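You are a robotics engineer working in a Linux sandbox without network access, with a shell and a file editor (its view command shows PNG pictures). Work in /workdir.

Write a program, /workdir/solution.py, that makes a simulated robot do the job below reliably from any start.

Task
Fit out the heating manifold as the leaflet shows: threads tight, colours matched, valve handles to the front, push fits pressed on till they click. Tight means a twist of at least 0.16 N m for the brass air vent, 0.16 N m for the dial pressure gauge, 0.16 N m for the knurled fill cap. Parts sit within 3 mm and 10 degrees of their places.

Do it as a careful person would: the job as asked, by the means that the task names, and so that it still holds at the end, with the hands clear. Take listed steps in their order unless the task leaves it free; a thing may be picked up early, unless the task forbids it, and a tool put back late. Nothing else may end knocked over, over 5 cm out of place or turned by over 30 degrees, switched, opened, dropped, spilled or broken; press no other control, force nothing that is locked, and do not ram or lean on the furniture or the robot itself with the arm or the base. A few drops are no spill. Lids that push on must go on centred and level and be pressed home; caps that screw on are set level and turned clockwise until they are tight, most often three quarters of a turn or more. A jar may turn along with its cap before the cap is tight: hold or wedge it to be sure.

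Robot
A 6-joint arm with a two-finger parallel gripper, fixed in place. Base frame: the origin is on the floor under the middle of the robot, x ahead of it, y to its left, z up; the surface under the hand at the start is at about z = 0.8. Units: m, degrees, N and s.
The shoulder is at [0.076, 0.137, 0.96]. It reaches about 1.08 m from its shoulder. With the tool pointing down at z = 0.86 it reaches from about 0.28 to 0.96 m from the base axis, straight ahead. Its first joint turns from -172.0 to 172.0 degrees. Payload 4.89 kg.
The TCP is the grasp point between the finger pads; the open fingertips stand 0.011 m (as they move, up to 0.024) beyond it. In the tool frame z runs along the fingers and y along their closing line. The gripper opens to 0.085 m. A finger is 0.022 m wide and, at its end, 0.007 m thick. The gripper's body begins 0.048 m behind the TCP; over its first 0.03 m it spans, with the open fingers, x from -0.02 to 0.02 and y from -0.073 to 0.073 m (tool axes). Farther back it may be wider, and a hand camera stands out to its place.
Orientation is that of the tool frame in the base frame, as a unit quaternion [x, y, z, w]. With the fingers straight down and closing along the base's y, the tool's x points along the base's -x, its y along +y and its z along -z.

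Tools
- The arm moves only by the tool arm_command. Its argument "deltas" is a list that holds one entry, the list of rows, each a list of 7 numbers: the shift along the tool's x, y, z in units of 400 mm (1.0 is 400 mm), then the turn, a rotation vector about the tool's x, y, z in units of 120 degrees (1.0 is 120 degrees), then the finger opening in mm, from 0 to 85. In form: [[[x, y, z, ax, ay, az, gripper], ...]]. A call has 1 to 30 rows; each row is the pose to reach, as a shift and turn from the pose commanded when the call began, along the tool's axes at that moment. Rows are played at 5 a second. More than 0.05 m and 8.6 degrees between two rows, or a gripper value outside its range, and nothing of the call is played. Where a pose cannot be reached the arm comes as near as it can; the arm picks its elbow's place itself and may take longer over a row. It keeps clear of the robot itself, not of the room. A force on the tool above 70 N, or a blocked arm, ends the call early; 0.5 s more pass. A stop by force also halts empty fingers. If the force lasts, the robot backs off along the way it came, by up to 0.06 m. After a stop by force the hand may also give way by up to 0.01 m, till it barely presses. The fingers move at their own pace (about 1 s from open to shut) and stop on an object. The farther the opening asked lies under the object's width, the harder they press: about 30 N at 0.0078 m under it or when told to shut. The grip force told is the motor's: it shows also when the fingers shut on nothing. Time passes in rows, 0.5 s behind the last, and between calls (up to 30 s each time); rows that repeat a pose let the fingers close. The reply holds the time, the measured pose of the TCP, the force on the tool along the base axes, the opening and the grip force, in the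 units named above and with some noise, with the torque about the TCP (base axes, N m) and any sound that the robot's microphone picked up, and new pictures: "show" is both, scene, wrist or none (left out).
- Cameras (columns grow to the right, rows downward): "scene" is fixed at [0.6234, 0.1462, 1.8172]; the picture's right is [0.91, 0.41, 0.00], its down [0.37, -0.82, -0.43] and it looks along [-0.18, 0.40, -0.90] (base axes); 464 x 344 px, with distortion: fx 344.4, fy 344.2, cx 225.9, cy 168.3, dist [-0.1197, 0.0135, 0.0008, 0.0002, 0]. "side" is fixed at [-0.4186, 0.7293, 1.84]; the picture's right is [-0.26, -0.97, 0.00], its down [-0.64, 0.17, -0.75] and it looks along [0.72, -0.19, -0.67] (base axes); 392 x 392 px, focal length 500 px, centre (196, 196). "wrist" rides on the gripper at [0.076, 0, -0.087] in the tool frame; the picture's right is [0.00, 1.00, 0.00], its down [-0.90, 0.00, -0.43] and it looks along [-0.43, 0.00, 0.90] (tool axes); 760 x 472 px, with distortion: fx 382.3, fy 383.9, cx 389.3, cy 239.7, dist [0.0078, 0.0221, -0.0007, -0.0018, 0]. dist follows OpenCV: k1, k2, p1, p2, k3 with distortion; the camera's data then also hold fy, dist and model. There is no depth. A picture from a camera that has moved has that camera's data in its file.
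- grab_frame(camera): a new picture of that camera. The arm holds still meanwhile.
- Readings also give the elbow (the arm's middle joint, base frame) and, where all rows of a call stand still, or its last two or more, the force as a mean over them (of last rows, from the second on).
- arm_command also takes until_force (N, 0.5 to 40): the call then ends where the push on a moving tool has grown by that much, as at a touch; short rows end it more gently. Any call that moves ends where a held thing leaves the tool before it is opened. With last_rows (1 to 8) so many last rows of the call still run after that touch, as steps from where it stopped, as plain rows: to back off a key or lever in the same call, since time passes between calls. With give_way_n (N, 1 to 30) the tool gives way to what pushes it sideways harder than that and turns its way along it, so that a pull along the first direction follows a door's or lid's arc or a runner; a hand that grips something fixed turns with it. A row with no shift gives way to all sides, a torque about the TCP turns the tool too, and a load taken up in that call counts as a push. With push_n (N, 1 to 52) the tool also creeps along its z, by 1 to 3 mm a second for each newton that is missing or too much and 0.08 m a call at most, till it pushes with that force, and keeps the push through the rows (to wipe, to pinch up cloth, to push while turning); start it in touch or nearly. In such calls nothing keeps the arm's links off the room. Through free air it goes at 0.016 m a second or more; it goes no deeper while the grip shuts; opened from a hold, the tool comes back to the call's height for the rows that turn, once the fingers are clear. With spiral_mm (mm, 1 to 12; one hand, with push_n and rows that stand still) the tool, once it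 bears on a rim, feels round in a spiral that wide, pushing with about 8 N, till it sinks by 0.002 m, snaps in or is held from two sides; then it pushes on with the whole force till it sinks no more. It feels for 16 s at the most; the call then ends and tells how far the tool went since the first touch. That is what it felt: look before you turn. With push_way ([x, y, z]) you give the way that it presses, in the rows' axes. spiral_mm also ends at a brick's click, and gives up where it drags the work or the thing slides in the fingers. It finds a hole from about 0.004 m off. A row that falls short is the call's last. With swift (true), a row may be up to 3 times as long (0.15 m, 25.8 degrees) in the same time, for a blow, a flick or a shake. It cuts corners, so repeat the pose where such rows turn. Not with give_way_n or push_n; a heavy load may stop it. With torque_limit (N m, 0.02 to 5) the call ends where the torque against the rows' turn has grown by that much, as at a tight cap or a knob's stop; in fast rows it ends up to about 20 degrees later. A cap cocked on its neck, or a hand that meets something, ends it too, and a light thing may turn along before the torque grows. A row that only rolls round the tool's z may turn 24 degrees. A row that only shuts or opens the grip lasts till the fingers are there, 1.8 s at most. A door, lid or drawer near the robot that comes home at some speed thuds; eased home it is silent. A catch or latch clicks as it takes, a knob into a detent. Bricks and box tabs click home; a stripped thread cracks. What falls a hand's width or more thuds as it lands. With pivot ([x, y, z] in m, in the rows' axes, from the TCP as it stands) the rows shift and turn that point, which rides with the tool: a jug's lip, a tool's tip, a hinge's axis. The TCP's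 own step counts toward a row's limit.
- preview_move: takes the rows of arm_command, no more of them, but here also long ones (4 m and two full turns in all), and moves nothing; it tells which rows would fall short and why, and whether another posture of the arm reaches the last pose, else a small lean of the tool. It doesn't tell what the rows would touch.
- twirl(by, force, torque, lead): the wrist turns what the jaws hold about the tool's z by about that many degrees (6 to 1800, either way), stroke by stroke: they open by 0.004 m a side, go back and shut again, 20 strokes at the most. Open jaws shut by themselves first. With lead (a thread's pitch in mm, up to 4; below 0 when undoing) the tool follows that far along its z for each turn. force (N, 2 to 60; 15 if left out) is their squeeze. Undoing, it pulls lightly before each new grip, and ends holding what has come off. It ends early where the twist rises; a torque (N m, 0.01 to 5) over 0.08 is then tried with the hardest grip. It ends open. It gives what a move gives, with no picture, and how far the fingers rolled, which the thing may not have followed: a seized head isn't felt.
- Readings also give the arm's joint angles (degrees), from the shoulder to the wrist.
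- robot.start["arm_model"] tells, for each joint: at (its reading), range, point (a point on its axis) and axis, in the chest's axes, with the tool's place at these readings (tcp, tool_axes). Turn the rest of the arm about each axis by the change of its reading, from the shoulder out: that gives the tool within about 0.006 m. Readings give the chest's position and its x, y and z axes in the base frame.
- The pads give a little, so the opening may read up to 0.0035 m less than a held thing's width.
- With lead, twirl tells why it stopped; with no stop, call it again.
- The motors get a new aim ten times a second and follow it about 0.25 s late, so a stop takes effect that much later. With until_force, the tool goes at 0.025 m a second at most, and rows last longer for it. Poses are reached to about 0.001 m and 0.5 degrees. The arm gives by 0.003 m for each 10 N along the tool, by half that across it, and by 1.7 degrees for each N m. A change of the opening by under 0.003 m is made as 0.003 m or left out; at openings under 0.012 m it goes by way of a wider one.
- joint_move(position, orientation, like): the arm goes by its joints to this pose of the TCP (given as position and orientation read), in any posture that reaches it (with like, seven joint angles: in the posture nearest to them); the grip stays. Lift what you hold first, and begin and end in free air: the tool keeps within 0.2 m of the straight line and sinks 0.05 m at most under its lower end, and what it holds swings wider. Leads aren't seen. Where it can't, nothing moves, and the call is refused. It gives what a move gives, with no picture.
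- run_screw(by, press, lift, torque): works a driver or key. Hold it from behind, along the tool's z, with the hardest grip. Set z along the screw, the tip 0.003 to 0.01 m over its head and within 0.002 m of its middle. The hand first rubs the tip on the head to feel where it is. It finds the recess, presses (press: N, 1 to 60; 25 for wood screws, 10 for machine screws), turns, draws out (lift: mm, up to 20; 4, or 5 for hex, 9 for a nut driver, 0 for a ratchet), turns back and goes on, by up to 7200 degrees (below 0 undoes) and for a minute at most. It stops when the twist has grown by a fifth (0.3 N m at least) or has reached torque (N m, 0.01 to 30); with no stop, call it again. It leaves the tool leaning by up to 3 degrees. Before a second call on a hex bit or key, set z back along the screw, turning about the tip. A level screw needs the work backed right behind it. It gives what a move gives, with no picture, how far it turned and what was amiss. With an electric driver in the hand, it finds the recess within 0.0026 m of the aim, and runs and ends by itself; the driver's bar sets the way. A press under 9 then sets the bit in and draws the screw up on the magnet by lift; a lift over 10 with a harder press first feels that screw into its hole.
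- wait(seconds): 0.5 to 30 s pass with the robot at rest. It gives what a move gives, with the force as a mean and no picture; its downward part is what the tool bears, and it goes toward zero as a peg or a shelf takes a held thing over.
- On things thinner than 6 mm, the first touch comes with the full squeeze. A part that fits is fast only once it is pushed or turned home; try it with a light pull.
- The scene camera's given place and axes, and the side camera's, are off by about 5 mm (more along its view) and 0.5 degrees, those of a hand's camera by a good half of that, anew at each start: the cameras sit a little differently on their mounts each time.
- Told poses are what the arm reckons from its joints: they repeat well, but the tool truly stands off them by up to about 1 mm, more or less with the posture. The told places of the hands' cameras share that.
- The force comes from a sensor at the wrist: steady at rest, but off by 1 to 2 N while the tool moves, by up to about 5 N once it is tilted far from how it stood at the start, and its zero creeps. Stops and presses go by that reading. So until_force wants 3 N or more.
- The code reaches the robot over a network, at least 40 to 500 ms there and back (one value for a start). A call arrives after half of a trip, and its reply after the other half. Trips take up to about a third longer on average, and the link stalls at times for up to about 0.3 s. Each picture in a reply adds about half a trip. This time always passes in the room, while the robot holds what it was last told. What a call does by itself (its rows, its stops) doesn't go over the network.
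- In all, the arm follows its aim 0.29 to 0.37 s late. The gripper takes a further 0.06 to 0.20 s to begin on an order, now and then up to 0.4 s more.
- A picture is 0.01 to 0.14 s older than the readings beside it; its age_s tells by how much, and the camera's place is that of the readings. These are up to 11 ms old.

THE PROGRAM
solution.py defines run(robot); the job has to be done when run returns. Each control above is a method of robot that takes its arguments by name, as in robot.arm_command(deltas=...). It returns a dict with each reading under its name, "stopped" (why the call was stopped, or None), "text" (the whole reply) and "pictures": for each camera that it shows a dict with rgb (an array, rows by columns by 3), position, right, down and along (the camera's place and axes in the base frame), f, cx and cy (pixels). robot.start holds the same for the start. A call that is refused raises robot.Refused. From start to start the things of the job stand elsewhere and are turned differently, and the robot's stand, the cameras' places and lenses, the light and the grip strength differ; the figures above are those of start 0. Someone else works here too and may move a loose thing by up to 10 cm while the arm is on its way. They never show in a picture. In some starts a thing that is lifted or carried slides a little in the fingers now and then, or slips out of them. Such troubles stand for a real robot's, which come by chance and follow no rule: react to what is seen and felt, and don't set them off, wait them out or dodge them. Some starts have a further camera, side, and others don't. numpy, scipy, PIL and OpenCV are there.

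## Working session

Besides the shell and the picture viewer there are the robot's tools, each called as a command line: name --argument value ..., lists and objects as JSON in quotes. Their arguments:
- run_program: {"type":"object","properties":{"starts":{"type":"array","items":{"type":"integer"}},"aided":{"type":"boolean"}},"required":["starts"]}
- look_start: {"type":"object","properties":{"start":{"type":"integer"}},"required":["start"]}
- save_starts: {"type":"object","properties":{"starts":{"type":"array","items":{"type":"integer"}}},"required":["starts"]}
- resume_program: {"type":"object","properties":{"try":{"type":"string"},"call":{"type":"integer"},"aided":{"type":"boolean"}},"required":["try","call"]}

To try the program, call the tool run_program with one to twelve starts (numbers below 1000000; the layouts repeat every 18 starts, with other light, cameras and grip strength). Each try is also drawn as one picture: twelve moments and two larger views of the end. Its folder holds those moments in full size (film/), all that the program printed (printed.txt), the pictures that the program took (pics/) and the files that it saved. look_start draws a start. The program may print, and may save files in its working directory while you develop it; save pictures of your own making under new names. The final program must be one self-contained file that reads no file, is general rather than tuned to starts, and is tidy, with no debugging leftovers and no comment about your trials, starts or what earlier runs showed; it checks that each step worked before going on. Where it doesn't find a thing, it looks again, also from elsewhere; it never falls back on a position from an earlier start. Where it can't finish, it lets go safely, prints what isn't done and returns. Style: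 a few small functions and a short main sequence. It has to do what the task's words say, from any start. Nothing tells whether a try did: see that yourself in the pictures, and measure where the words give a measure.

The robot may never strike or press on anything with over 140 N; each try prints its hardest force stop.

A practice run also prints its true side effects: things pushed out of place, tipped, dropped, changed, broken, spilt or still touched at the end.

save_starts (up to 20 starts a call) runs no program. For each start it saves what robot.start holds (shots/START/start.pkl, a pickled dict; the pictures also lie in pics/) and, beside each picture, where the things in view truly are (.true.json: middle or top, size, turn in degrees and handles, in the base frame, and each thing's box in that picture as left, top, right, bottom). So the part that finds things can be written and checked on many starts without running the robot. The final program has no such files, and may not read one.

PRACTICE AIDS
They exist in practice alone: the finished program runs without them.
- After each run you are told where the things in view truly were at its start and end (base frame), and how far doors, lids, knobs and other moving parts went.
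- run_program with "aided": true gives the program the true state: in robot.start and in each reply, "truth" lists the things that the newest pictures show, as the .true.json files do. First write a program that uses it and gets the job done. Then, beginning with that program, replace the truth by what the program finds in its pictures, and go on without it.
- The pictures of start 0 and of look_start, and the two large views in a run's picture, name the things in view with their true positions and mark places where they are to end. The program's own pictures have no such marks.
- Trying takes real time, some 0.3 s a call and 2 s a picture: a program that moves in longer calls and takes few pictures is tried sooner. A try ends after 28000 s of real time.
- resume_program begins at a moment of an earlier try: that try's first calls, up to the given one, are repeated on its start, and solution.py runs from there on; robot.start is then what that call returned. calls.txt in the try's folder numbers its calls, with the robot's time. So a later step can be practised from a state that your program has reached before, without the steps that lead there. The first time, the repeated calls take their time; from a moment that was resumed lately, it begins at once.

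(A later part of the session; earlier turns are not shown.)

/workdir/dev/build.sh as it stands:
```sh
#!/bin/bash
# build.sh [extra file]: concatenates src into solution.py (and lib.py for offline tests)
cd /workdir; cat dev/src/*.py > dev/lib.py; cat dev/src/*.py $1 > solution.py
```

```bash
cd /workdir; cat dev/src/30_manifold.py dev/src/40_parts.py dev/src/45_find.py
```

```text
# ---------------------------------------------------------------- the manifold

TABLE, BOARD = -15.5 * MM, -6.5 * MM  # heights in the manifold's frame
PORTS = (np.arange(6) - 2.5) * 58 * MM
LABEL_Y, LABEL_HALF = -36 * MM, np.array([20, 9]) * MM
LABEL_COLOURS = [(125, 118, 108)] + [(135, 55, 50), (60, 80, 115), (120, 90, 20)] + [(125, 118, 108)] * 2
PLATE_COLOUR = (45, 43, 42)
BOSS, STUB = np.array([(62.9, 12), (62.9, 6.8)]) * MM, np.array([(76, 7.5), (56.9, 12.3)]) * MM  # (height, radius)
RIMS = [BOSS, STUB, STUB, STUB, BOSS, np.array([(67.5, 5.8)]) * MM]


def label_strip(pixel):
    """The row of labels as it looks from above."""
    x, y = np.meshgrid(np.arange(-0.174, 0.1741, pixel), np.arange(-0.012, 0.0121, pixel))
    strip = np.full(x.shape + (3,), PLATE_COLOUR, np.float32)
    for port, colour in zip(PORTS, LABEL_COLOURS):
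        strip[(abs(x - port) < LABEL_HALF[0]) & (abs(y) < LABEL_HALF[1])] = colour
    return tones(strip, 0.7)


def match_labels(view, middle, reach, yaws, pixel):
    """The best match of the label strip within reach of middle: its score and the manifold's pose."""
    strip, steps = label_strip(pixel) * CONTRAST, np.arange(-reach - 0.18, reach + 0.18, pixel)
    picture = tones(view.rgb, 1.1) * CONTRAST
    flat = np.stack(np.broadcast_arrays(steps, steps[abs(steps) < reach + 0.02, None], 0), -1)
    best = (-1, None)
    for yaw in yaws:
        plane = shift(middle) @ turn(Z, yaw)
        scores = cv2.matchTemplate(sample(picture, view.project(place(plane, flat))), strip, cv2.TM_CCOEFF_NORMED)
        _, score, _, (column, row) = cv2.minMaxLoc(scores)
        if score > best[0]:
            found = flat[row + len(strip) // 2, column + strip.shape[1] // 2]
            best = (score, plane @ shift(found - LABEL_Y * Y))
    return best


def spot_manifold(view, height):
    """Searches a whole picture for the manifold: the score and its pose."""
    eye, along = origin(view.camera), axis(view.camera)
    middle = eye + along * (height - eye[2]) / min(along[2], -0.3)
    score, pose = match_labels(view, middle, 0.5, np.arange(0, 360, 4.0), 4 * MM)
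    return match_labels(view, origin(pose @ shift(LABEL_Y * Y)), 0.02, heading(pose) + np.arange(-4, 4.1, 0.5), 2 * MM)


def manifold_outline(eye):
    """Points and tangents on the labels' borders and on the rims of the ports."""
    x, y = np.linspace(-0.85, 0.85, 8), np.linspace(-0.7, 0.7, 4)
    border = np.vstack([grid(x, [-1, 1], [0]), grid([-1, 1], y, [0])]) * [*LABEL_HALF, 0] + LABEL_Y * Y
    sides = np.repeat([X, Y], [16, 8], 0)
    points, tangents = [], []
    for port, rims in zip(PORTS, RIMS):
        hidden = border[:, 1] + (eye[1] - border[:, 1]) * 0.05 / eye[2] > -0.017
        points.append(border[~hidden] + port * X)
        tangents.append(sides[~hidden])
        for height, radius in rims:
            points.append(around(20) * radius + [port, 0, height])
            tangents.append(np.cross(Z, around(20)))
    return np.vstack(points), np.vstack(tangents)


def calibrate(views, rough):
    """The manifold's pose and the correction of the hand camera's mount, from views at different angles."""
    ends, spread = grid(PORTS[[0, 5]], [LABEL_Y], [0]), np.array([0.02, 0.02, 0.01, 1e-9, 1e-9, 0.05])
    matches = [match_labels(view, origin(rough @ shift(LABEL_Y * Y)), 0.035, heading(rough) + np.arange(-2, 2.1, 0.5),
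                            1.5 * MM) for view in views]
    seen = [(view, view.project(place(pose, ends))) for view, (score, pose) in zip(views, matches) if score > 0.62]
    if len(seen) < 4:
        raise Trouble("the manifold's labels were not seen well enough")

    def misses(change):
        points, mount = place(rough @ step(change[:6] * spread), ends), step(change[6:] * MOUNT_SPREAD)
        return np.r_[np.ravel([view.pixels(local(view.told @ mount, points)) - at for view, at in seen]), change]

    change = least_squares(misses, np.zeros(12), loss="soft_l1").x
    pose = rough @ step(change[:6] * spread)
    return fit(views, manifold_outline, pose, pose, spread, [4, 3, 3, 2, 2], step(change[6:] * MOUNT_SPREAD))[:2]


def manifold_skin():
    """Points on the manifold's body, ports and base plate."""
    along = np.arange(-0.178, 0.18, 0.004)
    points = [grid(along, np.linspace(-0.016, 0.016, 9), [0.0525]), grid(along, [-0.016, 0.016], [0.025, 0.035, 0.045]),
              grid(along, np.linspace(-0.05, 0.05, 21), [0])]
    for port, rims in zip(PORTS, RIMS):
        points += [around(16) * radius + [port, 0, height] for height, radius in rims]
    return np.vstack(points)


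# ---------------------------------------------------------------- the parts

class Shape:
    """A turned part. Its profile runs from foot to top: height and radius in mm, and the material that follows.

    telling names the materials to search for, hold the heights between which the fingers may take it, and sure
    the quality from which a fit is believed. A valve's handle is a box, given by its middle and half its size.
    """

    def __init__(self, profile, telling, hold, sure, handle=None):
        self.profile, self.handle = np.array([row[:2] for row in profile]) * MM, handle
        self.length, self.radius = self.profile.max(0)
        self.middle, self.hold, self.sure = self.length / 2 * Z, np.array(hold) * MM, sure
        spots = []
        for start, end, row in zip(self.profile, self.profile[1:], profile):
            count = int(norm(end - start) / 0.0025) + 1
            spots += [(*start + (end - start) * (k + 0.5) / count, *unit(end - start), norm(end - start) / count, row[2])
                      for k in range(count)]
        *columns, materials = zip(*spots)
        self.spots = np.array(columns)  # height, radius, slope along z and outward, length
        height, radius, rise, spread, length = self.spots
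        area = np.cumsum(radius * length)
        picks = np.searchsorted(area, np.linspace(0, area[-1], 242)[1:-1])
        outward = axis(turn(Z, np.arange(len(picks)) * 137.5), 0)
        self.skin = outward * radius[picks, None] + np.outer(height[picks], Z)
        self.normals = outward * rise[picks, None] - np.outer(spread[picks], Z)
        materials = np.array(materials)[picks].tolist()
        if handle is not None:
            faces = np.repeat([X, -X, Y, -Y], 12, 0)
            across = np.tile(grid([0], [0], np.linspace(-0.9, 0.9, 12)), (4, 1))
            self.skin = np.vstack([self.skin, handle[0] + handle[1] * (faces + across)])
            self.normals, materials = np.vstack([self.normals, faces]), materials + [telling[0]] * len(faces)
        self.materials = np.array([list(MATERIALS).index(name) for name in materials])
        self.telling = [list(MATERIALS).index(name) for name in telling]
        self.weights = np.bincount(self.materials)[self.materials] ** -0.5 * (np.array(materials) != "any")

    def contains(self, points, margin):
        """Whether points lie in the part when that is made so much thicker."""
        height, radii = points[..., 2], self.profile[1:-1]
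        inside = norm(points[..., :2]) < np.interp(height, *radii.T) + margin
        inside &= abs(height - self.length / 2) < self.length / 2 + margin
        if self.handle is not None:
            inside |= (abs(points - self.handle[0]) < self.handle[1] + margin).all(-1)
        return inside

    def outline(self, eye):
        """Points and tangents on the rims and the silhouette that show from the eye."""
        rims = self.profile[1:-1]
        points = [(around(24) * rims[:, 1, None, None] + Z * rims[:, 0, None, None]).reshape(-1, 3)]
        tangents = [np.tile(np.cross(Z, around(24)), (len(rims), 1))]
        height, radius, rise, spread, _ = self.spots[:, self.spots[2] > 0.3]
        cosine = (radius + spread / rise * (eye[2] - height)) / max(norm(eye[:2]), 1e-6)
        for side in (1, -1):
            bearing = np.arctan2(eye[1], eye[0]) + side * np.arccos(np.clip(cosine, -1, 1))
            outward = np.stack([np.cos(bearing), np.sin(bearing), 0 * bearing], -1)
            points.append((outward * radius[:, None] + np.outer(height, Z))[abs(cosine) < 1])
            tangents.append((outward * spread[:, None] + np.outer(rise, Z))[abs(cosine) < 1])
        if self.handle is not None:
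            for index, count in ((1, 3), (2, 10)):
                ranges = [np.linspace(-0.7, 0.7, count) if k == index else (-1, 1) for k in range(3)]
                points.append(self.handle[0] + self.handle[1] * grid(*ranges))
                tangents.append(np.tile(np.eye(3)[index], (4 * count, 1)))
        points, tangents = np.vstack(points), np.vstack(tangents)
        rays = points + unit(eye - points) * np.array([1, 2, 4, 7, 11, 16, 23, 32])[:, None, None] * MM
        shown = ~self.contains(rays, -0.15 * MM).any(0)
        return points[shown], tangents[shown]


def valve(colour):
    return Shape([(0, 0, "any"), (0, 8.3, "steel"), (0, 12.7, "steel"), (3, 13.2, colour), (10, 13.2, "steel"),
                  (23, 11.3, "steel"), (24.5, 13, "steel"), (35.5, 13, "steel"), (37, 11.3, "steel"),
                  (50, 13.2, colour), (57, 13.2, "steel"), (60, 12.7, "steel"), (60, 8.3, "any"), (60, 0, "")],
                 [colour, "steel"], (0, 60), 0.55, np.array([[22.7, 0, 30], [2.3, 5.7, 15.7]]) * MM)


def tail(colour):
    return Shape([(0, 0, "black"), (0, 7.5, "any"), (35, 7.5, colour), (65, 7.5, "copper"), (90, 7.5, "copper"),
                  (90, 6.4, "black"), (90, 0, "")], [colour, "copper"], (50, 90), 0.48)


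VENT = Shape([(0, 0, "brass"), (0, 5.8, "brass"), (10, 5.8, "brass"), (10, 10.3, "brass"), (18, 10.3, "brass"),
              (22, 15.8, "brass"), (55, 15.8, "brass"), (59.5, 4.7, "black"), (67, 4.7, "black"), (67, 0, "")],
             ["brass"], (22, 55), 0.6)
GAUGE = Shape([(0, 0, "brass"), (0, 5.8, "brass"), (10, 5.8, "brass"), (10, 9.3, "brass"), (24, 9.3, "black"),
               (24, 21.8, "black"), (43, 21.8, "black"), (44, 20.4, "white"), (44, 0, "")],
              ["black", "white"], (24, 43), 0.62)
FILL_CAP = Shape([(0, 0, "black"), (0, 5.5, "brass"), (0, 13.2, "brass"), (15, 13.2, "brass"), (17, 11.3, "brass"),
                  (17, 0, "")], ["brass"], (1, 15), 0.87)
CAP = Shape([(0, 0, "any"), (0, 8.3, "white"), (0, 11.8, "white"), (2, 12.4, "any"), (5.5, 12.4, "white"),
             (22.5, 12.4, "white"), (26, 9.7, "white"), (26, 0, "")], ["white"], (2, 23), 0.92)


@dataclass(eq=False)
class Part:
    """One part of the job. Its foot meets the port at the height entry, slips in to ready and is home at seat."""
    name: str
    shape: Shape
    port: int
    entry: float
    ready: float
    seat: float
    threaded: bool = False
    pose: np.ndarray = None
    in_port: bool = False
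    done: bool = False


def leaflet():
    """The parts in the order of the leaflet's steps."""
    colours = list(enumerate(["red", "blue", "yellow"], 1))
    return ([Part("air vent", VENT, 0, 0.0629, 0.0585, 0.0535, True),
             Part("pressure gauge", GAUGE, 4, 0.0629, 0.0585, 0.0535, True),
             Part("fill cap", FILL_CAP, 5, 0.0675, 0.0615, 0.0565, True)]
            + [Part(f"{colour} valve", valve(colour), port, 0.076, 0.064, 0.0575) for port, colour in colours]
            + [Part(f"{colour} tail", tail(colour), port, 0.1175, 0.0985, 0.0975) for port, colour in colours]
            + [Part(f"cap on the {colour} tail", CAP, port, 0.1875, 0.169, 0.1675) for port, colour in colours])


# ---------------------------------------------------------------- finding parts

RANDOM = np.random.default_rng(0)
UPRIGHT = np.eye(4)[None]
TOPPLED = np.concatenate([turn(around(16), 90), turn(around(8), 55), turn(around(6), 27), turn(X[None], 180)])


def board_tone(views, bench):
    points = place(bench, grid(np.linspace(-0.32, 0.32, 33), np.linspace(-0.17, -0.07, 11), [BOARD]))
    pixels = [view.project(points) for view in views]
    return np.median(np.vstack([sample(view.tones, at)[sample(view.free, at) > 0]
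                                for view, at in zip(views, pixels)]), 0)


def floor_under(bench, points, margin=0.0):
    """The height of the board or the table under the points."""
    at = local(bench, points)
    on_board = (abs(at[..., 0]) < 0.33 + margin) & (abs(at[..., 1] + 0.035) < 0.14 + margin)
    return origin(bench)[2] + np.where(on_board, BOARD, TABLE)


def in_manifold(bench, points):
    at = local(bench, points)
    return (abs(at[..., 0]) < 0.18) & (abs(at[..., 1]) < 0.02)


def colour_score(views, shape, poses):
    """How well the colours in the views suit the part at each pose: its own on it, and others just round it."""
    on, on_area, off, off_area = 0, 1e-6, 0, 1e-6
    for index, view in enumerate(views):
        some, seen = slice(index % 2, None, 2), np.linalg.inv(view.camera) @ poses
        points, normals = place(seen, shape.skin[some]), shape.normals[some] @ np.swapaxes(seen[..., :3, :3], -1, -2)
        facing = -dot(unit(points), normals)
        rim = abs(facing) < 0.25
        likeness, free = view.evidence(view.pixels(points + normals * rim[..., None] * 0.003), shape.materials[some])
        front, rim = (facing > 0.25) * facing * shape.weights[some], rim * free * shape.weights[some]
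        on, on_area = on + (front * free * likeness).sum(-1), on_area + (front * (0.3 + 0.7 * free)).sum(-1)
        off, off_area = off + (rim * np.maximum(likeness, 0)).sum(-1), off_area + rim.sum(-1)
    return on / on_area - 0.6 * off / off_area


def seeds(views, bench, shape, count):
    """The places on the bench where the part's telling colours stand out most."""
    flat = grid(np.arange(-0.55, 0.55, 0.004), np.arange(-0.45, 0.3, 0.004), [0]).reshape(275, -1, 3)
    found, size = [], np.sqrt(shape.radius * shape.length / 2) / 0.008
    for height in BOARD + np.array([shape.radius, shape.length * 0.6]):
        points, total, seen = place(bench, flat + height * Z), 0, 1.0
        for view in views:
            likeness, free = view.evidence(view.project(points), np.array(shape.telling)[:, None, None])
            total, seen = total + free * np.maximum([likeness[0], likeness.max(0)], -0.5), seen + free
        means = np.where(in_manifold(bench, points), -0.5, total / seen)
        contrast = sum(cv2.GaussianBlur(mean, (0, 0), size) - cv2.GaussianBlur(mean, (0, 0), 3 * size) for mean in means)
        peaks = (contrast == cv2.dilate(contrast, np.ones((7, 7)))) & (contrast > 0)
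        found += zip(contrast[peaks], points[peaks])
    places = []
    for _, point in sorted(found, key=lambda peak: -peak[0]):
        if all(norm((point - other)[:2]) > 0.02 for other in places):
            places.append(point)
    return places[:count]


def guesses_near(views, bench, shape, seed, stances):
    """For each stance the part's best pose near the seed, by colour alone, best first. The best of many are varied."""
    count, sway = 40 if shape.handle is None else 160, 0.1 * (len(stances) > 1)
    scatter = RANDOM.normal(0, 0.3 * shape.length, (len(stances), count, 3)) * RANDOM.random((count, 1)) ** 0.5
    middles = shift(seed + scatter) @ stances[:, None] @ turn(Z, RANDOM.uniform(0, 360, count))
    for spread in (1, 0.8, 0.6, 0.4, 0.3, 0.2, 0):
        poses = middles @ shift(-shape.middle)
        skin = place(poses, shape.skin[::2])
        poses[..., 2, 3] += (floor_under(bench, skin, -0.003) - skin[..., 2]).max(-1)
        scores = colour_score(views, shape, poses) - 5 * in_manifold(bench, skin).mean(-1)
        best = np.take_along_axis(poses, np.argsort(-scores)[:, :2, None, None], 1)
        changes = RANDOM.normal(0, spread, (len(stances), 2, 10, 6)) * [0.005, 0.005, 0.005, sway, sway, 0.6]
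        changes[:, :, 0] = 0
        middles = (best[:, :, None] @ shift(shape.middle) @ step(changes)).reshape(len(stances), -1, 4, 4)
    scores = scores.max(1)
    return scores.max(), best[scores > scores.max() - 0.35, 0]


def settle(views, shape, guesses, reaches=(4, 3, 2, 2)):
    """Fits the part's outline to the views from each guess. Returns the best fit's quality and pose."""
    spread, results = [0.005, 0.005, 0.005, 0.15, 0.15, 0 if shape.handle is None else 0.3], []
    for guess in guesses:
        pose, _, support = fit(views, shape.outline, guess, guess @ shift(shape.middle), spread, reaches)
        results.append((support + 0.25 * colour_score(views, shape, pose), pose))
    return max(results, key=lambda result: result[0])


def best_views(views, point, count=6):
    """The nearest views that show the point."""
    showing = [view for view in views if sample(view.free, view.project(point))]
    return sorted(showing, key=lambda view: norm(origin(view.camera) - point))[:count]


def middle_of(shape, pose):
    return origin(pose @ shift(shape.middle))


def distinct(shape, fits):
    """The fits, best first, without those that are the same thing again."""
    kept = []
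    for quality, pose in sorted(fits, key=lambda result: -result[0]):
        if all(norm(middle_of(shape, pose) - middle_of(shape, other)) > 0.02 for _, other in kept):
            kept.append((quality, pose))
    return kept


def search(views, bench, shape, count):
    """Qualities and poses of what may be parts of this shape. Toppled ones are sought if too few stand upright."""
    spots = [(best_views(views, seed), seed) for seed in seeds(views, bench, shape, 12)]
    spots = [(near, seed) for near, seed in spots if len(near) > 1]
    fits = [settle(near, shape, guesses_near(near, bench, shape, seed, UPRIGHT)[1]) for near, seed in spots]
    if sum(quality > shape.sure + 0.1 for quality, _ in distinct(shape, fits)) < count:
        rest = [(*guesses_near(near, bench, shape, seed, TOPPLED), near)
                for (near, seed), (quality, _) in zip(spots, fits) if quality < shape.sure + 0.1]
        fits += [settle(near, shape, guesses) for _, guesses, near in sorted(rest, key=lambda one: -one[0])[:6]]
    return distinct(shape, fits)
```

```bash
cd /workdir; cat dev/src/50_cloud.py dev/src/60_motion.py dev/src/70_plan.py
```

```text
# ---------------------------------------------------------------- what stands in the way

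class DepthMap:
    """Depths from two views, in a camera at the first one whose rows run along the line between them."""
    FOCAL, SIZE = 380.0, np.array([800, 500])

    def __init__(self, first, second):
        base = origin(second.camera) - origin(first.camera)
        along = axis(first.camera) + axis(second.camera)
        self.camera = frame(origin(first.camera), base, along - unit(base) * dot(along, unit(base)))
        rays = np.dstack([*(np.indices(self.SIZE[::-1])[::-1] - self.SIZE[::-1, None, None][::-1] / 2) / self.FOCAL,
                          np.ones(self.SIZE[::-1])]) @ self.camera[:3, :3].T
        pixels = [view.project(origin(view.camera) + rays) for view in (first, second)]
        nearest = 16 * int(self.FOCAL * norm(base) / 0.16 / 16 + 1)
        left, right = (np.pad(sample(view.rgb, at), ((0, 0), (nearest, 0), (0, 0)))
                       for view, at in zip((first, second), pixels))
        matcher = cv2.StereoSGBM_create(0, nearest, 5, P1=300, P2=2400, disp12MaxDiff=1, preFilterCap=31,
                                        uniquenessRatio=12, speckleWindowSize=30, speckleRange=1)
        disparity = matcher.compute(left, right)[:, nearest:] / 16
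        self.depth = self.FOCAL * norm(base) / np.maximum(disparity, 1)
        points = origin(self.camera) + rays * self.depth[..., None]
        good = (disparity > 8) & (sample(first.free, pixels[0]) * sample(second.free, second.project(points)) > 0)
        self.depth, self.points = np.float32(self.depth * good), points[good]

    def compare(self, points):
        """Which points this map confirms, and which it sees through."""
        seen = local(self.camera, points)
        pixels = np.round(seen[:, :2] / np.maximum(seen[:, 2:], 0.01) * self.FOCAL + self.SIZE / 2)
        depth = sample(self.depth, pixels)
        return abs(depth - seen[:, 2]) < 0.02 * seen[:, 2] ** 2, depth - seen[:, 2] > 0.03 * seen[:, 2] ** 2


def thinned(points, cell):
    return points[np.unique(np.int64(points // cell) @ [1 << 24, 1 << 12, 1], return_index=True)[1]]


def point_cloud(views, bench):
    """Points on whatever stands on the bench, as far as several pairs of views agree on them."""
    maps = [DepthMap(a, b) for a, b in zip(views, views[1:]) if 0.03 < norm(origin(a.camera) - origin(b.camera)) < 0.2]
    points = np.vstack([depths.points for depths in maps])
    points = points[(points[:, 2] > floor_under(bench, points, 0.005) + 0.007) & (norm(points - origin(bench)) < 0.75)]
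    points = thinned(points, 0.003)
    confirmed, refuted = np.sum([depths.compare(points) for depths in maps], 0)
    low = points[:, 2] < floor_under(bench, points) + 0.02
    return points[confirmed >= 2 + low * (1 + 2 * refuted) + ~low * refuted // 3]


class Room:
    """What the arm must keep clear of: the bench top and a cloud of points on the things that stand on it."""

    def __init__(self, bench, points):
        self.bench, self.fine, self.coarse = bench, cKDTree(points), cKDTree(thinned(points, 0.01))

    def gaps(self, centres, radii):
        """How far each set of balls stays from the things (up to 0.03), and from the bench top."""
        things, radii = 0.03, 1.12 * radii
        for tree, some in ((self.fine, radii < 0.015), (self.coarse, radii >= 0.015)):
            distances = tree.query(centres[..., some, :], distance_upper_bound=radii[some].max() + 0.03)[0]
            things = np.minimum(things, (distances - radii[some]).min(-1))
        return things, (centres[..., 2] - radii - floor_under(self.bench, centres, 0.004)).min(-1)


# ---------------------------------------------------------------- moving

CAMERA_AT, CAMERA_ALONG = np.array([0.076, 0, -0.087]), unit(np.array([-0.43, 0, 0.90]))
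NO_BALLS = np.zeros((0, 4))


class Arm:
    """The robot's calls, in terms of poses."""

    def __init__(self, robot):
        self.robot, self.reply = robot, robot.start
        self.base = np.add(robot.start["chest position"], robot.start["arm_model"]["point"][0])
        self.opening = min(self.width, 85 * MM)
        self.mount, self.balance = np.eye(4), 0.0
        self.load, self.heard = NO_BALLS, ""

    @property
    def pose(self):
        pose = shift(self.reply["position"])
        pose[:3, :3] = Rotation.from_quat(self.reply["orientation"]).as_matrix()
        return pose

    @property
    def joints(self):
        return np.delete(self.reply["joint angles"], 2)

    @property
    def width(self):
        return self.reply["gripper_width"]

    def rows(self, steps, **options):
        """Plays shifts and turns, given in the tool's axes."""
        scale = np.repeat([1 / 0.4, 3 / (2 * np.pi)], 3)
        rows = [[*(six * scale).tolist(), round(self.opening / MM, 2)] for six in steps]
        return self.note(self.robot.arm_command(deltas=[rows], **options))

    def note(self, reply):
        self.reply, self.heard = reply, self.heard + str(reply.get("heard", ""))
        return reply

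    def hold(self, count=2, **options):
        return self.rows(np.zeros((count, 6)), **options)

    def grip(self, opening):
        self.opening = float(np.clip(opening, 0, 85 * MM))
        self.hold(2)

    def follow(self, poses, **options):
        """Goes through the poses; tells whether it came to the end of them."""
        for first in range(0, len(poses), 30):
            if self.rows([step_between(self.pose, pose) for pose in poses[first:first + 30]], **options)["stopped"]:
                return False
        return True

    def move(self, goal, pace=0.02, **options):
        """Goes straight to the goal, so many metres a row."""
        way = step_between(self.pose, goal)
        count = int(max(norm(way[:3]) / pace, norm(way[3:]) / np.radians(6))) + 1
        return self.follow(self.pose @ step(np.outer(np.arange(1, count + 1) / count, way)), **options)

    def look(self):
        return View(self.hold(1, show="wrist")["pictures"]["wrist"], self.mount, self.balance, self.pose, self.width)

    def gaps(self, room, joints, opening=None):
        balls = hand_balls(self.width if opening is None else opening)
        return room.gaps(*arm_balls(self.base, joints, np.vstack([balls, self.load])))

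    def withdrawn(self, joints, back, height, inward):
        """The joints after drawing back along the tool, then up to a height and toward the base, as reach allows."""
        pose = links_at(self.base, joints)[3] @ shift(-back * Z)
        outward = unit((origin(pose) - self.base) * [1, 1, 0])
        moves = max(height - pose[2, 3], 0) * Z - np.outer(inward + np.arange(0, 0.3, 0.02), outward)
        return next((one for one in joints_for(self.base, shift(moves) @ pose) if np.isfinite(one[0])), joints)

    def ways(self, start, end, level):
        """Ways from joints to joints as lists of stops, from the straight one to long detours."""
        yield [start, end]
        for back, inward in ((0, 0), (0, 0.14), (0.1, 0), (0.1, 0.14)):
            for height in level + np.arange(0.1, 0.41, 0.06):
                out, home = ([joints, self.withdrawn(joints, back, 0, 0), self.withdrawn(joints, back, height, 0),
                              self.withdrawn(joints, back, height, inward)] for joints in (start, end))
                yield out + home[::-1]

    def spaced(self, stops, paces):
        """Joint angles from stop to stop, so many metres apart along the tool's way as paces say."""
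        fine = np.vstack([np.linspace(a, b, max(600 // len(stops), 8)) for a, b in zip(stops, stops[1:])])
        poses = links_at(self.base, fine)[3]
        turns = np.maximum(*(angle(axis(poses[1:], k), axis(poses[:-1], k)) for k in (0, 2)))
        lengths = np.maximum(norm(np.diff(origin(poses), axis=0)), turns * 0.006)
        effort = np.r_[0, np.cumsum(lengths / np.interp(np.linspace(0, 1, len(lengths)), np.linspace(0, 1, len(paces)), paces))]
        marks = np.linspace(0, effort[-1], int(effort[-1]) + 2)
        return np.stack([np.interp(marks, effort, angles) for angles in fine.T], -1)

    def travel(self, room, goal):
        """Goes to the goal by the best of several ways over and round the things in the room, slowly near them."""
        end, best = joints_for(self.base, goal), (np.inf,)
        if np.isnan(end[0]):
            raise Trouble("a pose is out of reach")
        for stops in self.ways(self.joints, end, origin(room.bench)[2]):
            way = self.spaced(stops, [0.015])
            gaps = np.minimum(*self.gaps(room, way))
            along = 0.015 * np.minimum(np.arange(len(way)), np.arange(len(way))[::-1])
            risk = (np.maximum(np.minimum(0.025, min(gaps[0], gaps[-1]) + 0.25 * along) - gaps, 0) ** 2).sum() * 3e5
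            best = min(best, (len(way) + risk, way, gaps), key=lambda one: one[0])
            if risk < 1:
                break
        _, way, gaps = best
        options = {"until_force": 8} if gaps.min() < 2 * MM else {}
        if not self.follow(links_at(self.base, self.spaced(way, np.clip(gaps * 1.5, 0.012, 0.04))[1:])[3], **options):
            raise Trouble("the arm was stopped on its way")
        if norm(step_between(self.pose, goal) * np.repeat([1, 0.1], 3)) > 0.008:
            raise Trouble("the arm did not get to its goal")

    def visit(self, room, target, distance, yaw=0, lean=0):
        """Takes a picture of the target, from nearer the base or farther away if the place asked for is no good."""
        wish = (shift(target - origin(room.bench)) @ room.bench @ turn(Z, yaw) @ DOWN @ turn(Y, lean))
        across = unit(np.cross(target - self.base, Z))
        tips, extras = grid(np.arange(0, 46, 5), np.arange(0, 0.21, 0.04)).T
        poses = (shift(target) @ turn(across, tips) @ shift(-target) @ wish
                 @ shift(-CAMERA_AT - np.outer(distance + extras, CAMERA_ALONG)))
        joints = joints_for(self.base, poses)
        for index in np.argsort(tips + 400 * extras):
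            if np.isfinite(joints[index, 0]) and min(self.gaps(room, joints[index])) > 0.02:
                self.travel(room, poses[index])
                return [self.look()]
        return []


# ---------------------------------------------------------------- choosing a grasp

AZIMUTHS = turn(Z, np.arange(0, 360, 15))
SPARE, SQUEEZE = 9 * MM, 10 * MM  # how much wider than a part the fingers open, and how much narrower they shut
APPROACH, LIFT, HOVER = 0.06, 0.045, 0.03


def grasps_on(shape):
    """Tool poses in the part's frame, by kind of hold and by azimuth, and how poor a hold each gives."""
    tip, line = tip_length(2 * shape.radius), np.arange(*shape.hold, MM)
    leans, heights, bites = grid(np.arange(-135, 136, 15), np.arange(line[-1] + 0.003, line[0] - 0.004, -0.004), [0.0025, 0.007]).T
    holds = shift(np.outer(heights, Z)) @ frame(0 * X, X, -Z) @ turn(Y, leans) @ shift(np.outer(bites - tip, Z))
    x, _, z = np.moveaxis(local(holds, np.outer(line, Z)), -1, 0)
    on_pads = (abs(x) < 0.011) & (z < tip) & (z > tip - 0.037)
    contact = np.maximum(on_pads.sum(-1), 1)
    lever = abs(on_pads @ line / contact - shape.length / 2)
    costs = (15 + 300 * lever) / contact + abs(leans) / 45 + (leans != 0) * (0.5 + 0.001 / bites)
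    grasps = AZIMUTHS @ holds[contact > 6, None]
    x, y, z = np.moveaxis(local(grasps, shape.skin), -1, 0)
    in_the_way = ((abs(x) < 0.0125) & (z < tip + 1.5 * MM) & (abs(y) > shape.radius + MM)) | (z < -0.035)
    return grasps, np.where(in_the_way.any(-1), np.inf, costs[contact > 6, None])


def path_costs(arm, room, paths, opening, wanted=True):
    """How risky each path of tool poses is; infinite where it is out of reach, blocked or not wanted."""
    joints = joints_for(arm.base, paths)
    possible, risk = np.isfinite(joints).all((-1, -2)) & wanted, np.zeros(paths.shape[:-3])
    for index in range(paths.shape[-3]):
        if possible.any():
            things, floor = arm.gaps(room, joints[possible][:, index], opening)
            risk[possible] = np.maximum(risk[possible], 8 * np.exp(-things / 0.003) + 2 * np.exp(-floor / 0.002))
            possible[possible] = (things > -1.5 * MM) & (floor > 0.5 * MM)
    stretch = np.exp((JOINT_LIMITS[0] - joints) / 10) + np.exp((joints - JOINT_LIMITS[1]) / 10)
    return np.where(possible, risk + stretch.max(-2).sum(-1), np.inf)


def pick_costs(arm, room, shape, pose, grasps, costs):
    """The costs of the grasps, with the risk of reaching in and lifting the part from this pose."""
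    tools = (pose @ grasps)[..., None, :, :]
    paths = np.concatenate([tools @ shift(np.outer([0, 0.2, 0.5, 1], -APPROACH * Z)), shift(LIFT * Z) @ tools], -3)
    return costs + path_costs(arm, room, paths, 2 * shape.radius + SPARE, np.isfinite(costs))


def place_costs(arm, room, shape, pose, grasps, rise, wanted):
    """The risk of setting the part down at this pose from so high above it."""
    paths = shift(np.outer([0, 0.5, 1], rise * Z)) @ (pose @ grasps)[..., None, :, :]
    return path_costs(arm, room, paths, 2 * shape.radius + SPARE, wanted)


def best_transfer(arm, room, shape, grasps, picks, goal, rise, spin):
    """The cost, the grasp and the goal of the best way to take a part to a goal, turned about its axis if spin."""
    if not spin:
        costs = picks + place_costs(arm, room, shape, goal, grasps, rise, np.isfinite(picks))
        best = np.unravel_index(np.argmin(costs), costs.shape)
        return costs[best], grasps[best], goal
    places = place_costs(arm, room, shape, goal, grasps, rise, np.isfinite(picks).any(1)[:, None])
    places += angle(axis(goal @ grasps, 0), -axis(room.bench, 1)) / 300
    costs = picks[:, :, None] + places[:, None]
    hold, taken, put = np.unravel_index(np.argmin(costs), costs.shape)
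    return costs[hold, taken, put], grasps[hold, taken], goal @ AZIMUTHS[put] @ np.linalg.inv(AZIMUTHS[taken])
```

```bash
cd /workdir; cat dev/src/80_job.py dev/dbg.py
```

```text
# ---------------------------------------------------------------- the job

TABLE_HEIGHT = 0.8
CALIBRATION_ANGLES = [(0, 0), (0, -25), (55, 0), (110, 10), (0, 20), (-55, 0), (-110, 10)]  # yaw, lean
SURVEY_STOPS = np.array([-0.38, -0.29, -0.17, -0.07, 0.06, 0.15, 0.27, 0.37])  # uneven, as the ports repeat evenly
TWIST = 0.22  # N m; 0.16 counts as tight
PITCH = 1.3  # mm


class Bench:
    """What is known of the workplace: the manifold's pose, the parts, and points on everything else."""

    def __init__(self, pose):
        self.pose, self.parts, self.clutter, self.touched, self.doubted = pose, leaflet(), np.zeros((0, 3)), [], []

    def at(self, x, y, z=0.0):
        return origin(self.pose @ shift([x, y, z]))

    def port(self, part, height):
        """The part's pose over its port with its foot at this height and its handle to the front."""
        return self.pose @ shift([PORTS[part.port], 0, height]) @ turn(Z, -90)

    def room(self, without=None):
        skins = [place(part.pose, part.shape.skin) for part in self.parts if part.pose is not None and part is not without]
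        return Room(self.pose, np.vstack([self.clutter, *self.touched, place(self.pose, manifold_skin()), *skins]))


def find_manifold(arm):
    """Spots the manifold, swinging the arm aside for new pictures if need be, and calibrates the hand camera on it."""
    first = arm.joints
    for swing in (0, 30, -30, 60, -60):
        if swing:
            arm.follow(links_at(arm.base, arm.spaced([arm.joints, first + [swing, 0, 0, 0, 0, 0]], [0.03]))[3])
            arm.hold(show="both")
        score, rough = max((spot_manifold(View(picture), TABLE_HEIGHT - TABLE)
                            for picture in arm.reply["pictures"].values()), key=lambda found: found[0])
        if score > 0.6:
            bench = Bench(rough)
            views = [view for yaw, lean in CALIBRATION_ANGLES
                     for view in arm.visit(bench.room(), bench.at(0, -0.02, 0.03), 0.33, yaw, lean)]
            bench.pose, arm.mount = calibrate(views, rough)
            arm.balance = board_tone(views, bench.pose)
            return bench
    raise Trouble("the manifold was not found")


def survey(arm, bench):
    """Looks over the whole bench, from a little elsewhere each time, for the loose parts and for all else."""
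    arm.grip(0)
    room, stops = bench.room(), SURVEY_STOPS + RANDOM.uniform(-0.02, 0.02)
    views = [view for x in stops for view in arm.visit(room, bench.at(x, -0.1), 0.46, 0, 14)]
    views += [view for x in stops[::-1] for view in arm.visit(room, bench.at(x, 0.03, 0.06), 0.47, 0, -14)]
    loose = [part for part in bench.parts if not part.in_port]
    for shape in dict.fromkeys(part.shape for part in loose):
        alike = [part for part in loose if part.shape is shape]
        fits = [(quality - 0.3 * sum(norm(middle_of(shape, pose) - spot) < 0.01 for spot in bench.doubted), pose)
                for quality, pose in search(views, bench.pose, shape, len(alike))]
        poses = [pose for quality, pose in distinct(shape, fits) if quality > shape.sure - 0.2]
        for part in alike:
            part.pose = poses.pop(0) if poses else None
    points = point_cloud(views, bench.pose)
    at = local(bench.pose, points)
    points = points[(abs(at[:, 0]) > 0.175) | (abs(at[:, 1]) > 0.035)]
    for part in bench.parts:
        if part.pose is not None:
            points = points[~part.shape.contains(local(part.pose, points), 0.008)]
    bench.clutter = points


def straightened(shape, pose):
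    """The pose, set quite upright if it nearly is."""
    top = pose @ shift(shape.hold[1] * Z)
    return frame(origin(top), axis(top, 0)) @ shift(-shape.hold[1] * Z) if angle(axis(pose), Z) < 4 else pose


def inspect(arm, bench, part):
    """Measures a loose part from near by. Returns the views."""
    if part.pose is None:
        raise Trouble("it was not found")
    shape, middle = part.shape, middle_of(part.shape, part.pose)
    arm.grip(85 * MM)
    views = []
    for yaw in (-50, 50, 0, -110, 110):
        views += best_views(arm.visit(bench.room(), middle, 0.2, yaw), middle)
        if len(views) < 2:
            continue
        stances = np.array([shift(-origin(part.pose)) @ part.pose] * 3)
        quality, pose = settle(views, shape, [part.pose, *guesses_near(views, bench.pose, shape, middle, stances)[1]])
        if quality < shape.sure + 0.1:
            quality, pose = settle(views, shape, [pose, *guesses_near(views, bench.pose, shape, middle, TOPPLED)[1]])
        if quality > shape.sure:
            part.pose = straightened(shape, settle(views, shape, [pose])[1])
            return views
        if quality < shape.sure - 0.2:
            break
    bench.doubted.append(middle)
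    part.pose = None
    raise Trouble("it is not where it was seen")


def free_spot(arm, bench, part):
    """A place on the board's front strip, away from all things and within easy reach."""
    spots = place(bench.pose, grid(np.arange(-0.28, 0.29, 0.01), np.arange(-0.135, -0.105, 0.01), [BOARD]))
    gaps = bench.room(part).fine.query(spots + 0.02 * Z)[0]
    return spots[np.argmax(np.minimum(gaps, 0.075) - 0.1 * abs(norm(spots - arm.base) - 0.55))]


def plan(arm, bench, part):
    """How to take the part and where to: over its port, or else to a free spot from where that can be done.

    Returns the grasp, the goal and whether the goal is the port.
    """
    shape, room = part.shape, bench.room(part)
    grasps, costs = grasps_on(shape)

    def to_port(picks):
        return best_transfer(arm, room, shape, grasps, picks, bench.port(part, part.ready),
                             part.entry - part.ready + HOVER, shape.handle is None)

    picks = pick_costs(arm, room, shape, part.pose, grasps, costs)
    cost, grasp, goal = to_port(picks)
    options = [(cost, grasp, goal, True)]
    if cost > 9:
        spot, lying = free_spot(arm, bench, part), shift(-middle_of(shape, part.pose)) @ part.pose
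        stances = [(turn(Z, yaw) @ lying, False) for yaw in range(0, 360, 45)]
        for stance, spin in stances + [(np.eye(4), True)] * (shape.profile[:3, 1].max() > 0.01):
            rest = shift(spot - place(stance, shape.skin)[:, 2].min() * Z) @ stance
            first, grasp, goal = best_transfer(arm, room, shape, grasps, picks, rest, HOVER, spin)
            if np.isfinite(first):
                second = to_port(pick_costs(arm, room, shape, goal, grasps, costs))[0]
                options.append((first + min(second, 30) / 2 + 1, grasp, goal, False))
    cost, *choice = min(options, key=lambda option: option[0])
    if not np.isfinite(cost):
        raise Trouble("there is no way to take it")
    return choice


def pick(arm, bench, part, views, grasp):
    """Takes the part after a last look at it. Returns its pose in the tool's frame."""
    shape, width = part.shape, 2 * part.shape.radius
    arm.travel(bench.room(), part.pose @ grasp @ shift(-APPROACH * Z))
    view = arm.look()
    quality, pose = settle([view], shape, [part.pose])
    if quality < shape.sure - 0.25 or norm(middle_of(shape, pose) - middle_of(shape, part.pose)) > 0.004:
        raise Trouble("it has moved")
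    part.pose = straightened(shape, settle(views + [view], shape, [part.pose], (2, 2))[1])
    tool = part.pose @ grasp
    arm.grip(width + SPARE)
    arm.move(tool @ shift(-0.035 * Z))
    arm.move(tool, 0.004, until_force=4)
    if norm(origin(arm.pose) - origin(tool)) > 0.003:
        tips = grid([-0.008, 0, 0.008], np.array([-1, 1]) * (arm.width / 2 + 0.004), [tip_length(arm.width) + MM])
        bench.touched.append(place(arm.pose, tips))
        arm.move(tool @ shift(-APPROACH * Z))
        raise Trouble("the fingers met something on their way in")
    arm.grip(width - SQUEEZE)
    held = np.linalg.inv(grasp @ step(step_between(tool, arm.pose) * [1, 0, 1, 0, 1, 0]))
    if abs(arm.width + 1.5 * MM - width) > 0.004:
        arm.grip(width + SPARE)
        arm.move(tool @ shift(-APPROACH * Z))
        raise Trouble("the fingers did not get hold of it")
    part.pose = None
    arm.load = np.c_[place(held, np.outer(np.linspace(0.2, 0.85, 4), shape.length * Z)), np.full(4, shape.radius)]
    arm.move(shift(LIFT * Z) @ tool, 0.008)
    return held


def check_hold(arm, part, held):
    """Looks at the part in the hand, where it may have slid. Returns its pose in the tool's frame."""
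    shape, view = part.shape, arm.look()
    if arm.width < 2 * shape.radius - 0.006:
        raise Trouble("it slipped out of the fingers")
    pose = arm.pose @ held
    gripped = origin(pose) + axis(pose) * np.clip(dot(origin(arm.pose) + 0.015 * axis(arm.pose) - origin(pose), axis(pose)), *shape.hold)
    pivot, fits = frame(gripped, np.cross(axis(arm.pose, 1), axis(pose)), axis(pose)), []
    spread = [0.001, 0.0005, 0.002, 0.01, 0.04, 0 if shape.handle is None else 0.1]
    for slide in np.arange(0, 0.013, 0.002):
        fitted, _, support = fit([view], shape.outline, shift(-slide * Z) @ pose, pivot, spread, [5, 3, 2, 2])
        fits.append((support - 5 * slide, fitted))
    return np.linalg.inv(arm.pose) @ max(fits, key=lambda result: result[0])[1]


def let_go(arm, part, held):
    part.pose, arm.load = arm.pose @ held, NO_BALLS
    arm.grip(2 * part.shape.radius + SPARE)
    arm.move(shift(HOVER * Z) @ arm.pose, 0.01)


def lay_down(arm, bench, part, held, goal):
    arm.travel(bench.room(), shift(HOVER * Z) @ goal @ np.linalg.inv(held))
    held = check_hold(arm, part, held)
    arm.move(shift(-0.004 * Z) @ goal @ np.linalg.inv(held), 0.002, until_force=3)
    let_go(arm, part, held)


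def set_in(arm, bench, part, held, goal):
    """Lowers the part into its port, and feels for the way in if it stays on the rim."""
    def tool_at(height):
        return shift((height - part.ready) * Z) @ goal @ np.linalg.inv(held)

    def entered():
        return local(bench.pose, origin(arm.pose @ held)[None])[0, 2] < (part.entry + part.ready) / 2

    arm.travel(bench.room(), tool_at(part.entry + HOVER))
    for _ in range(3):
        held = check_hold(arm, part, held)
        arm.move(tool_at(part.entry + 0.006))
        arm.move(tool_at(part.ready - 0.004), 0.002, until_force=5)
        if not entered():
            arm.hold(push_n=8, spiral_mm=4, push_way=(-Z @ arm.pose[:3, :3]).tolist())
        if entered() or "snap" in arm.heard:
            part.in_port = True
            return let_go(arm, part, held)
        arm.move(tool_at(part.entry + HOVER), 0.01)
    raise Trouble("it does not go into its port")


def screw_tight(arm, bench, part):
    """Turns the part from above until the twist has risen."""
    shape, room = part.shape, bench.room(part)
    top = bench.port(part, part.ready + max(shape.hold[0] + 0.005, shape.hold[1] - 0.016))
    tools = top @ AZIMUTHS @ frame(tip_length(2 * shape.radius) * Z, X, -Z)
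    strokes = tools[:, None] @ turn(Z, np.arange(0, 121, 30))
    costs = path_costs(arm, room, strokes, 2 * shape.radius + 0.014)
    tool = tools[np.argmin(costs)]
    arm.grip(2 * shape.radius + SPARE)
    arm.travel(bench.room(), shift(HOVER * Z) @ tool)
    arm.move(tool, 0.004, until_force=4)
    rolled = 0
    for _ in range(4):
        reply = arm.note(arm.robot.twirl(by=720, force=15, torque=TWIST, lead=PITCH))
        rolled += reply["fingers rolled"]
        if reply["stopped"]:
            break
    arm.opening = arm.width
    arm.move(shift(HOVER * Z) @ arm.pose, 0.01)
    if not reply["stopped"] or rolled < 270:
        raise Trouble("its thread did not run home")


def press_home(arm, bench, part):
    """Presses on the part's top with shut fingers."""
    top = bench.port(part, part.ready + part.shape.length)
    tools = top @ AZIMUTHS @ frame(0 * X, X, -Z) @ turn(X, np.array([[0], [-8], [8]])) @ shift(-tip_length(0) * Z)
    costs = path_costs(arm, bench.room(part), shift(np.outer([0, 0.02], Z)) @ tools[..., None, :, :], 0)
    costs += np.array([[0], [1], [1]]) + angle(axis(tools, 0), axis(arm.pose, 0)) / 200
    tool = tools[np.unravel_index(np.argmin(costs), costs.shape)]
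    arm.travel(bench.room(), shift(0.02 * Z) @ tool)
    arm.grip(0)
    for force in (28, 38):
        arm.move(shift(-0.03 * Z) @ tool, 0.003, until_force=force)
        arm.move(shift(0.02 * Z) @ tool, 0.01)
        if "snap" in arm.heard:
            return
    raise Trouble("it did not click")


def verify(arm, bench, part):
    """Looks at the fitted part, and measures the manifold anew as it shifts a little in its cradle."""
    shape = part.shape
    part.pose = bench.port(part, part.seat)
    arm.grip(85 * MM)
    views = [view for yaw in (35, -35) for view in arm.visit(bench.room(), middle_of(shape, part.pose), 0.24, yaw, -15)]
    bench.pose = fit(views, manifold_outline, bench.pose, bench.pose, [MM, MM, 0.2 * MM, 0, 0, 0.003], [3, 2, 2])[0]
    quality, pose = settle(views, shape, [bench.port(part, part.seat), bench.port(part, part.ready)], (6, 4, 3, 2, 2))
    error = step_between(bench.port(part, part.seat), pose)
    print("   verify", part.name, round(quality, 2), np.round(error * np.repeat([1e3, 57.3], 3), 1))
    part.done = True


def install(arm, bench, part):
    while not part.in_port:
        views = inspect(arm, bench, part)
        grasp, goal, to_port = plan(arm, bench, part)
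        held = pick(arm, bench, part, views, grasp)
        arm.heard = ""
        (set_in if to_port else lay_down)(arm, bench, part, held, goal)
    (screw_tight if part.threaded else press_home)(arm, bench, part)
    verify(arm, bench, part)


def run(robot):
    arm = Arm(robot)
    bench = find_manifold(arm)
    survey(arm, bench)
    for part in bench.parts:
        for _ in range(3):
            try:
                install(arm, bench, part)
                break
            except Trouble as trouble:
                print(f"{part.name}: {trouble}")
                if len(arm.load) and arm.width > 0.012 and arm.reply["grasp_force"] > 5 and arm.width > 2 * part.shape.radius - 0.006:
                    print("still holding")
                    return
                arm.load = NO_BALLS
                if part.in_port:
                    break
                survey(arm, bench)
    print("not done:", [part.name for part in bench.parts if not part.done])


# ======== development logging (not part of the solution)
import pickle, time as _time, traceback
np.set_printoptions(precision=1, suppress=True, linewidth=200)
META, STACK, LOG, G = [], [], open('log.txt', 'w'), {}
_print = print
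def log(*a):
    _print('%6.1f' % (G['arm'].reply['time'] if 'arm' in G else 0), *a, file=LOG, flush=True)
def print(*a):
    log('PRINT', *a); _print(*a, flush=True)
def brief(r):
    return {k: r[k] for k in ('stopped', 'heard', 'force', 'gripper_width', 'grasp_force', 'fingers rolled', 'strokes', 'the tool went since the first touch') if r.get(k) is not None}
_init, _look, _note, _rows = Arm.__init__, Arm.look, Arm.note, Arm.rows
def init(self, robot):
    _init(self, robot); G['arm'] = self; G['n'] = 0; G['cpu'] = _time.process_time()
def look(self):
    v = _look(self)
    META.append(dict(tag=STACK[-1] if STACK else '', part=G.get('part'), tool=v.tool, opening=v.opening, truth=self.reply.get('truth'), time=self.reply['time'], mount=self.mount, balance=self.balance, call=G['n'],
                     bench=G['bench'].pose if 'bench' in G else None, pos=np.array(self.reply['pictures']['wrist']['position'])))
    pickle.dump(META, open('meta.pkl', 'wb'))
    return v
def rows(self, steps, **o):
    G['opt'] = o
    return _rows(self, steps, **o)
def note(self, reply):
    G['n'] += 1; r = _note(self, reply); o = G.pop('opt', {'twirl': 1})
    if (o and 'show' not in o) or r['stopped'] or r.get('heard'):
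        log('    #%d' % G['n'], o, 'tcp', local(G['bench'].pose, origin(self.pose)[None])[0] * 1e3 if 'bench' in G else '', 'roll %.0f' % self.joints[-1], brief(r))
    return r
Arm.__init__, Arm.look, Arm.note, Arm.rows = init, look, note, rows
def show(part, pose):
    if pose is None: return 'None'
    b = G['bench'].pose; m = middle_of(part.shape, pose)
    s = 'mid %s axis %s' % (local(b, m[None])[0] * 1e3, np.round(axis(pose) @ b[:3, :3], 2).tolist())
    c = origin(pose @ shift(part.shape.middle + (0.006 * X if part.shape.handle is not None else 0)))
    T = [t for t in (G['arm'].reply.get('truth') or (META[-1]['truth'] if META else None) or []) if 'size' in t and abs(t['size'][2] - part.shape.length) < 0.0015]
    if T:
        t = min(T, key=lambda t: norm(c - t['centre'])); s += ' | off truth %s tilt %.0f/%s yaw %s' % ((c - t['centre']) @ b[:3, :3] * 1e3, angle(axis(pose), Z), t['tilt'], t['yaw'])
    return s
def wrap(name):
    f = globals()[name]
    def g(*a, **k):
        part = next((x for x in a if isinstance(x, Part)), None)
        for x in a:
            if isinstance(x, Bench): G['bench'] = x
        if part: G['part'] = part.name
        STACK.append(name); log('#%d' % G['n'], name, part.name if part else '', 'cpu %.0f' % (_time.process_time() - G['cpu']))
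        try: r = f(*a, **k)
        finally: STACK.pop()
        arm = G['arm']
        if name == 'survey':
            pickle.dump((G['bench'].pose, G['bench'].clutter, [(p.name, p.pose) for p in G['bench'].parts]), open('survey%d.pkl' % G['n'], 'wb'))
            for p in G['bench'].parts:
                if not p.in_port: log('     ', p.name, show(p, p.pose))
        if name == 'inspect': log('     ', show(part, part.pose))
        if name == 'plan':
            g_, goal, port = r[0], r[1], r[2]
            log('      lean %.0f tip at %s to_port %s tool axis at goal %s' % (angle(axis(g_), -Z), origin(g_ @ shift(0.024 * Z)) * 1e3, port, np.round(axis(goal @ g_) @ G['bench'].pose[:3, :3], 2).tolist()))
        if name == 'pick': log('      width %.1f grip %.0f' % (arm.width * 1e3, arm.reply['grasp_force']))
        if name == 'check_hold':
            log('      change', step_between(a[2], r) * np.repeat([1e3, 57.3], 3), 'width %.1f' % (arm.width * 1e3)); log('      before', show(part, arm.pose @ a[2])); log('      after ', show(part, arm.pose @ r))
        return r
    globals()[name] = g
for _n in 'find_manifold survey inspect plan pick check_hold let_go lay_down set_in screw_tight press_home verify'.split(): wrap(_n)
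_settle = settle
def settle(views, shape, guesses, *a):
    r = _settle(views, shape, guesses, *a)
    if STACK and STACK[-1] != 'survey': log('      settle', len(views), len(guesses), '%.2f' % r[0])
    return r
_run = run
def run(robot):
    try: _run(robot)
    except Exception: print(traceback.format_exc()[-900:])
```

```bash
cd /workdir; dev/build.sh dev/dbg.py; python -c "import solution"; cat v/truth.txt | head -60; ls runs; (nohup sh -c 'while true; do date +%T; free -m | sed -n 2p; ps aux --sort=-rss | head -4 | cut -c1-150; sleep 60; done' > v/mem.log 2>&1 &) ; sleep 1
```

```text
--- 0
  brass air ve 0.393 0.853 0.825 -135.0 90 0.809 0.841
  dial pressur 0.38 0.672 0.831 82.0 0 0.809 0.853
  knurled fill 0.592 0.42 0.817 -166.0 0 0.809 0.826
  red banded p 0.817 0.456 0.854 -45.0 0 0.809 0.899
  red push fit 0.408 0.779 0.839 -45.0 0 0.809 0.869
  white push f 0.419 0.367 0.813 -158.0 0 0.8 0.826
  white push f 0.722 0.332 0.822 134.0 0 0.809 0.835
  white push f 0.776 0.319 0.822 -143.0 0 0.809 0.835
--- 1
  brass air ve 0.292 0.517 0.825 -35.0 90 0.809 0.841
  dial pressur 0.507 0.419 0.831 53.0 0 0.809 0.853
  knurled fill 0.407 0.305 0.808 101.0 0 0.8 0.817
  red banded p 0.746 0.385 0.854 -45.0 0 0.809 0.899
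  red push fit 0.337 0.708 0.839 -45.0 0 0.809 0.869
  white push f 0.365 0.265 0.813 -150.0 0 0.8 0.826
  white push f 0.532 0.194 0.813 46.0 0 0.8 0.826
  white push f 0.561 0.254 0.822 100.0 0 0.809 0.835
--- 2
  brass air ve 0.305 0.531 0.816 51.0 90 0.794 0.838
  dial pressur 0.408 0.544 0.831 83.0 0 0.809 0.853
  knurled fill 0.492 0.339 0.808 43.0 0 0.8 0.817
  red banded p 0.852 0.421 0.854 -45.0 0 0.809 0.899
  red push fit 0.443 0.743 0.839 -45.0 0 0.809 0.869
  white push f 0.529 0.37 0.813 -160.0 0 0.8 0.826
  white push f 0.767 0.385 0.822 142.0 0 0.809 0.835
  white push f 0.773 0.274 0.822 38.0 0 0.809 0.835
--- 3
  brass air ve 0.244 0.371 0.816 -133.0 90 0.798 0.834
  dial pressur 0.212 0.549 0.822 -42.0 92 0.792 0.852
  knurled fill 0.509 0.396 0.817 -29.0 0 0.809 0.826
  red banded p 0.746 0.386 0.854 -45.0 0 0.809 0.899
  red push fit 0.321 0.693 0.822 22.0 90 0.808 0.836
  white push f 0.412 0.333 0.813 -6.0 0 0.8 0.826
  white push f 0.574 0.303 0.822 -45.0 0 0.809 0.835
  white push f 0.587 0.245 0.822 -9.0 0 0.809 0.835
--- 4
  brass air ve 0.427 0.735 0.825 173.0 90 0.809 0.841
  dial pressur 0.405 0.419 0.831 104.0 0 0.809 0.853
  knurled fill 0.56 0.301 0.817 171.0 0 0.809 0.826
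  red banded p 0.817 0.315 0.854 -45.0 0 0.809 0.899
  red push fit 0.408 0.637 0.839 -45.0 0 0.809 0.869
  white push f 0.49 0.268 0.813 168.0 0 0.8 0.826
  white push f 0.684 0.24 0.822 150.0 0 0.809 0.835
  white push f 0.717 0.074 0.812 -164.0 90 0.795 0.83
--- 5
  brass air ve 0.509 0.578 0.844 -145.0 0 0.811 0.878
  dial pressur 0.358 0.746 0.831 168.0 0 0.809 0.853
  knurled fill 0.572 0.476 0.817 -157.0 0 0.809 0.826
  red banded p 0.887 0.456 0.854 -45.0 0 0.809 0.899
  red push fit 0.479 0.779 0.839 -45.0 0 0.809 0.869
  white push f 0.569 0.404 0.812 135.0 90 0.797 0.827
  white push f 0.688 0.293 0.812 -48.0 90 0.797 0.827
  white push f 0.759 0.39 0.822 0.0 0 0.809 0.835
--- 6
  brass air ve 0.283 0.68 0.825 -106.0 90 0.809 0.841
  dial pressur 0.334 0.602 0.822 -69.0 0 0.8 0.844
  knurled fill 0.539 0.47 0.817 77.0 0 0.809 0.826
  red banded p 0.781 0.491 0.854 -45.0 0 0.809 0.899
  red push fit 0.373 0.814 0.839 -45.0 0 0.809 0.869
002_start1
003_start8
004_start8
005_start8
006_start8
007_start14
008_start10
008_start12
008_start13
008_start22
008_start3
008_start5
008_start7
008_start9
```

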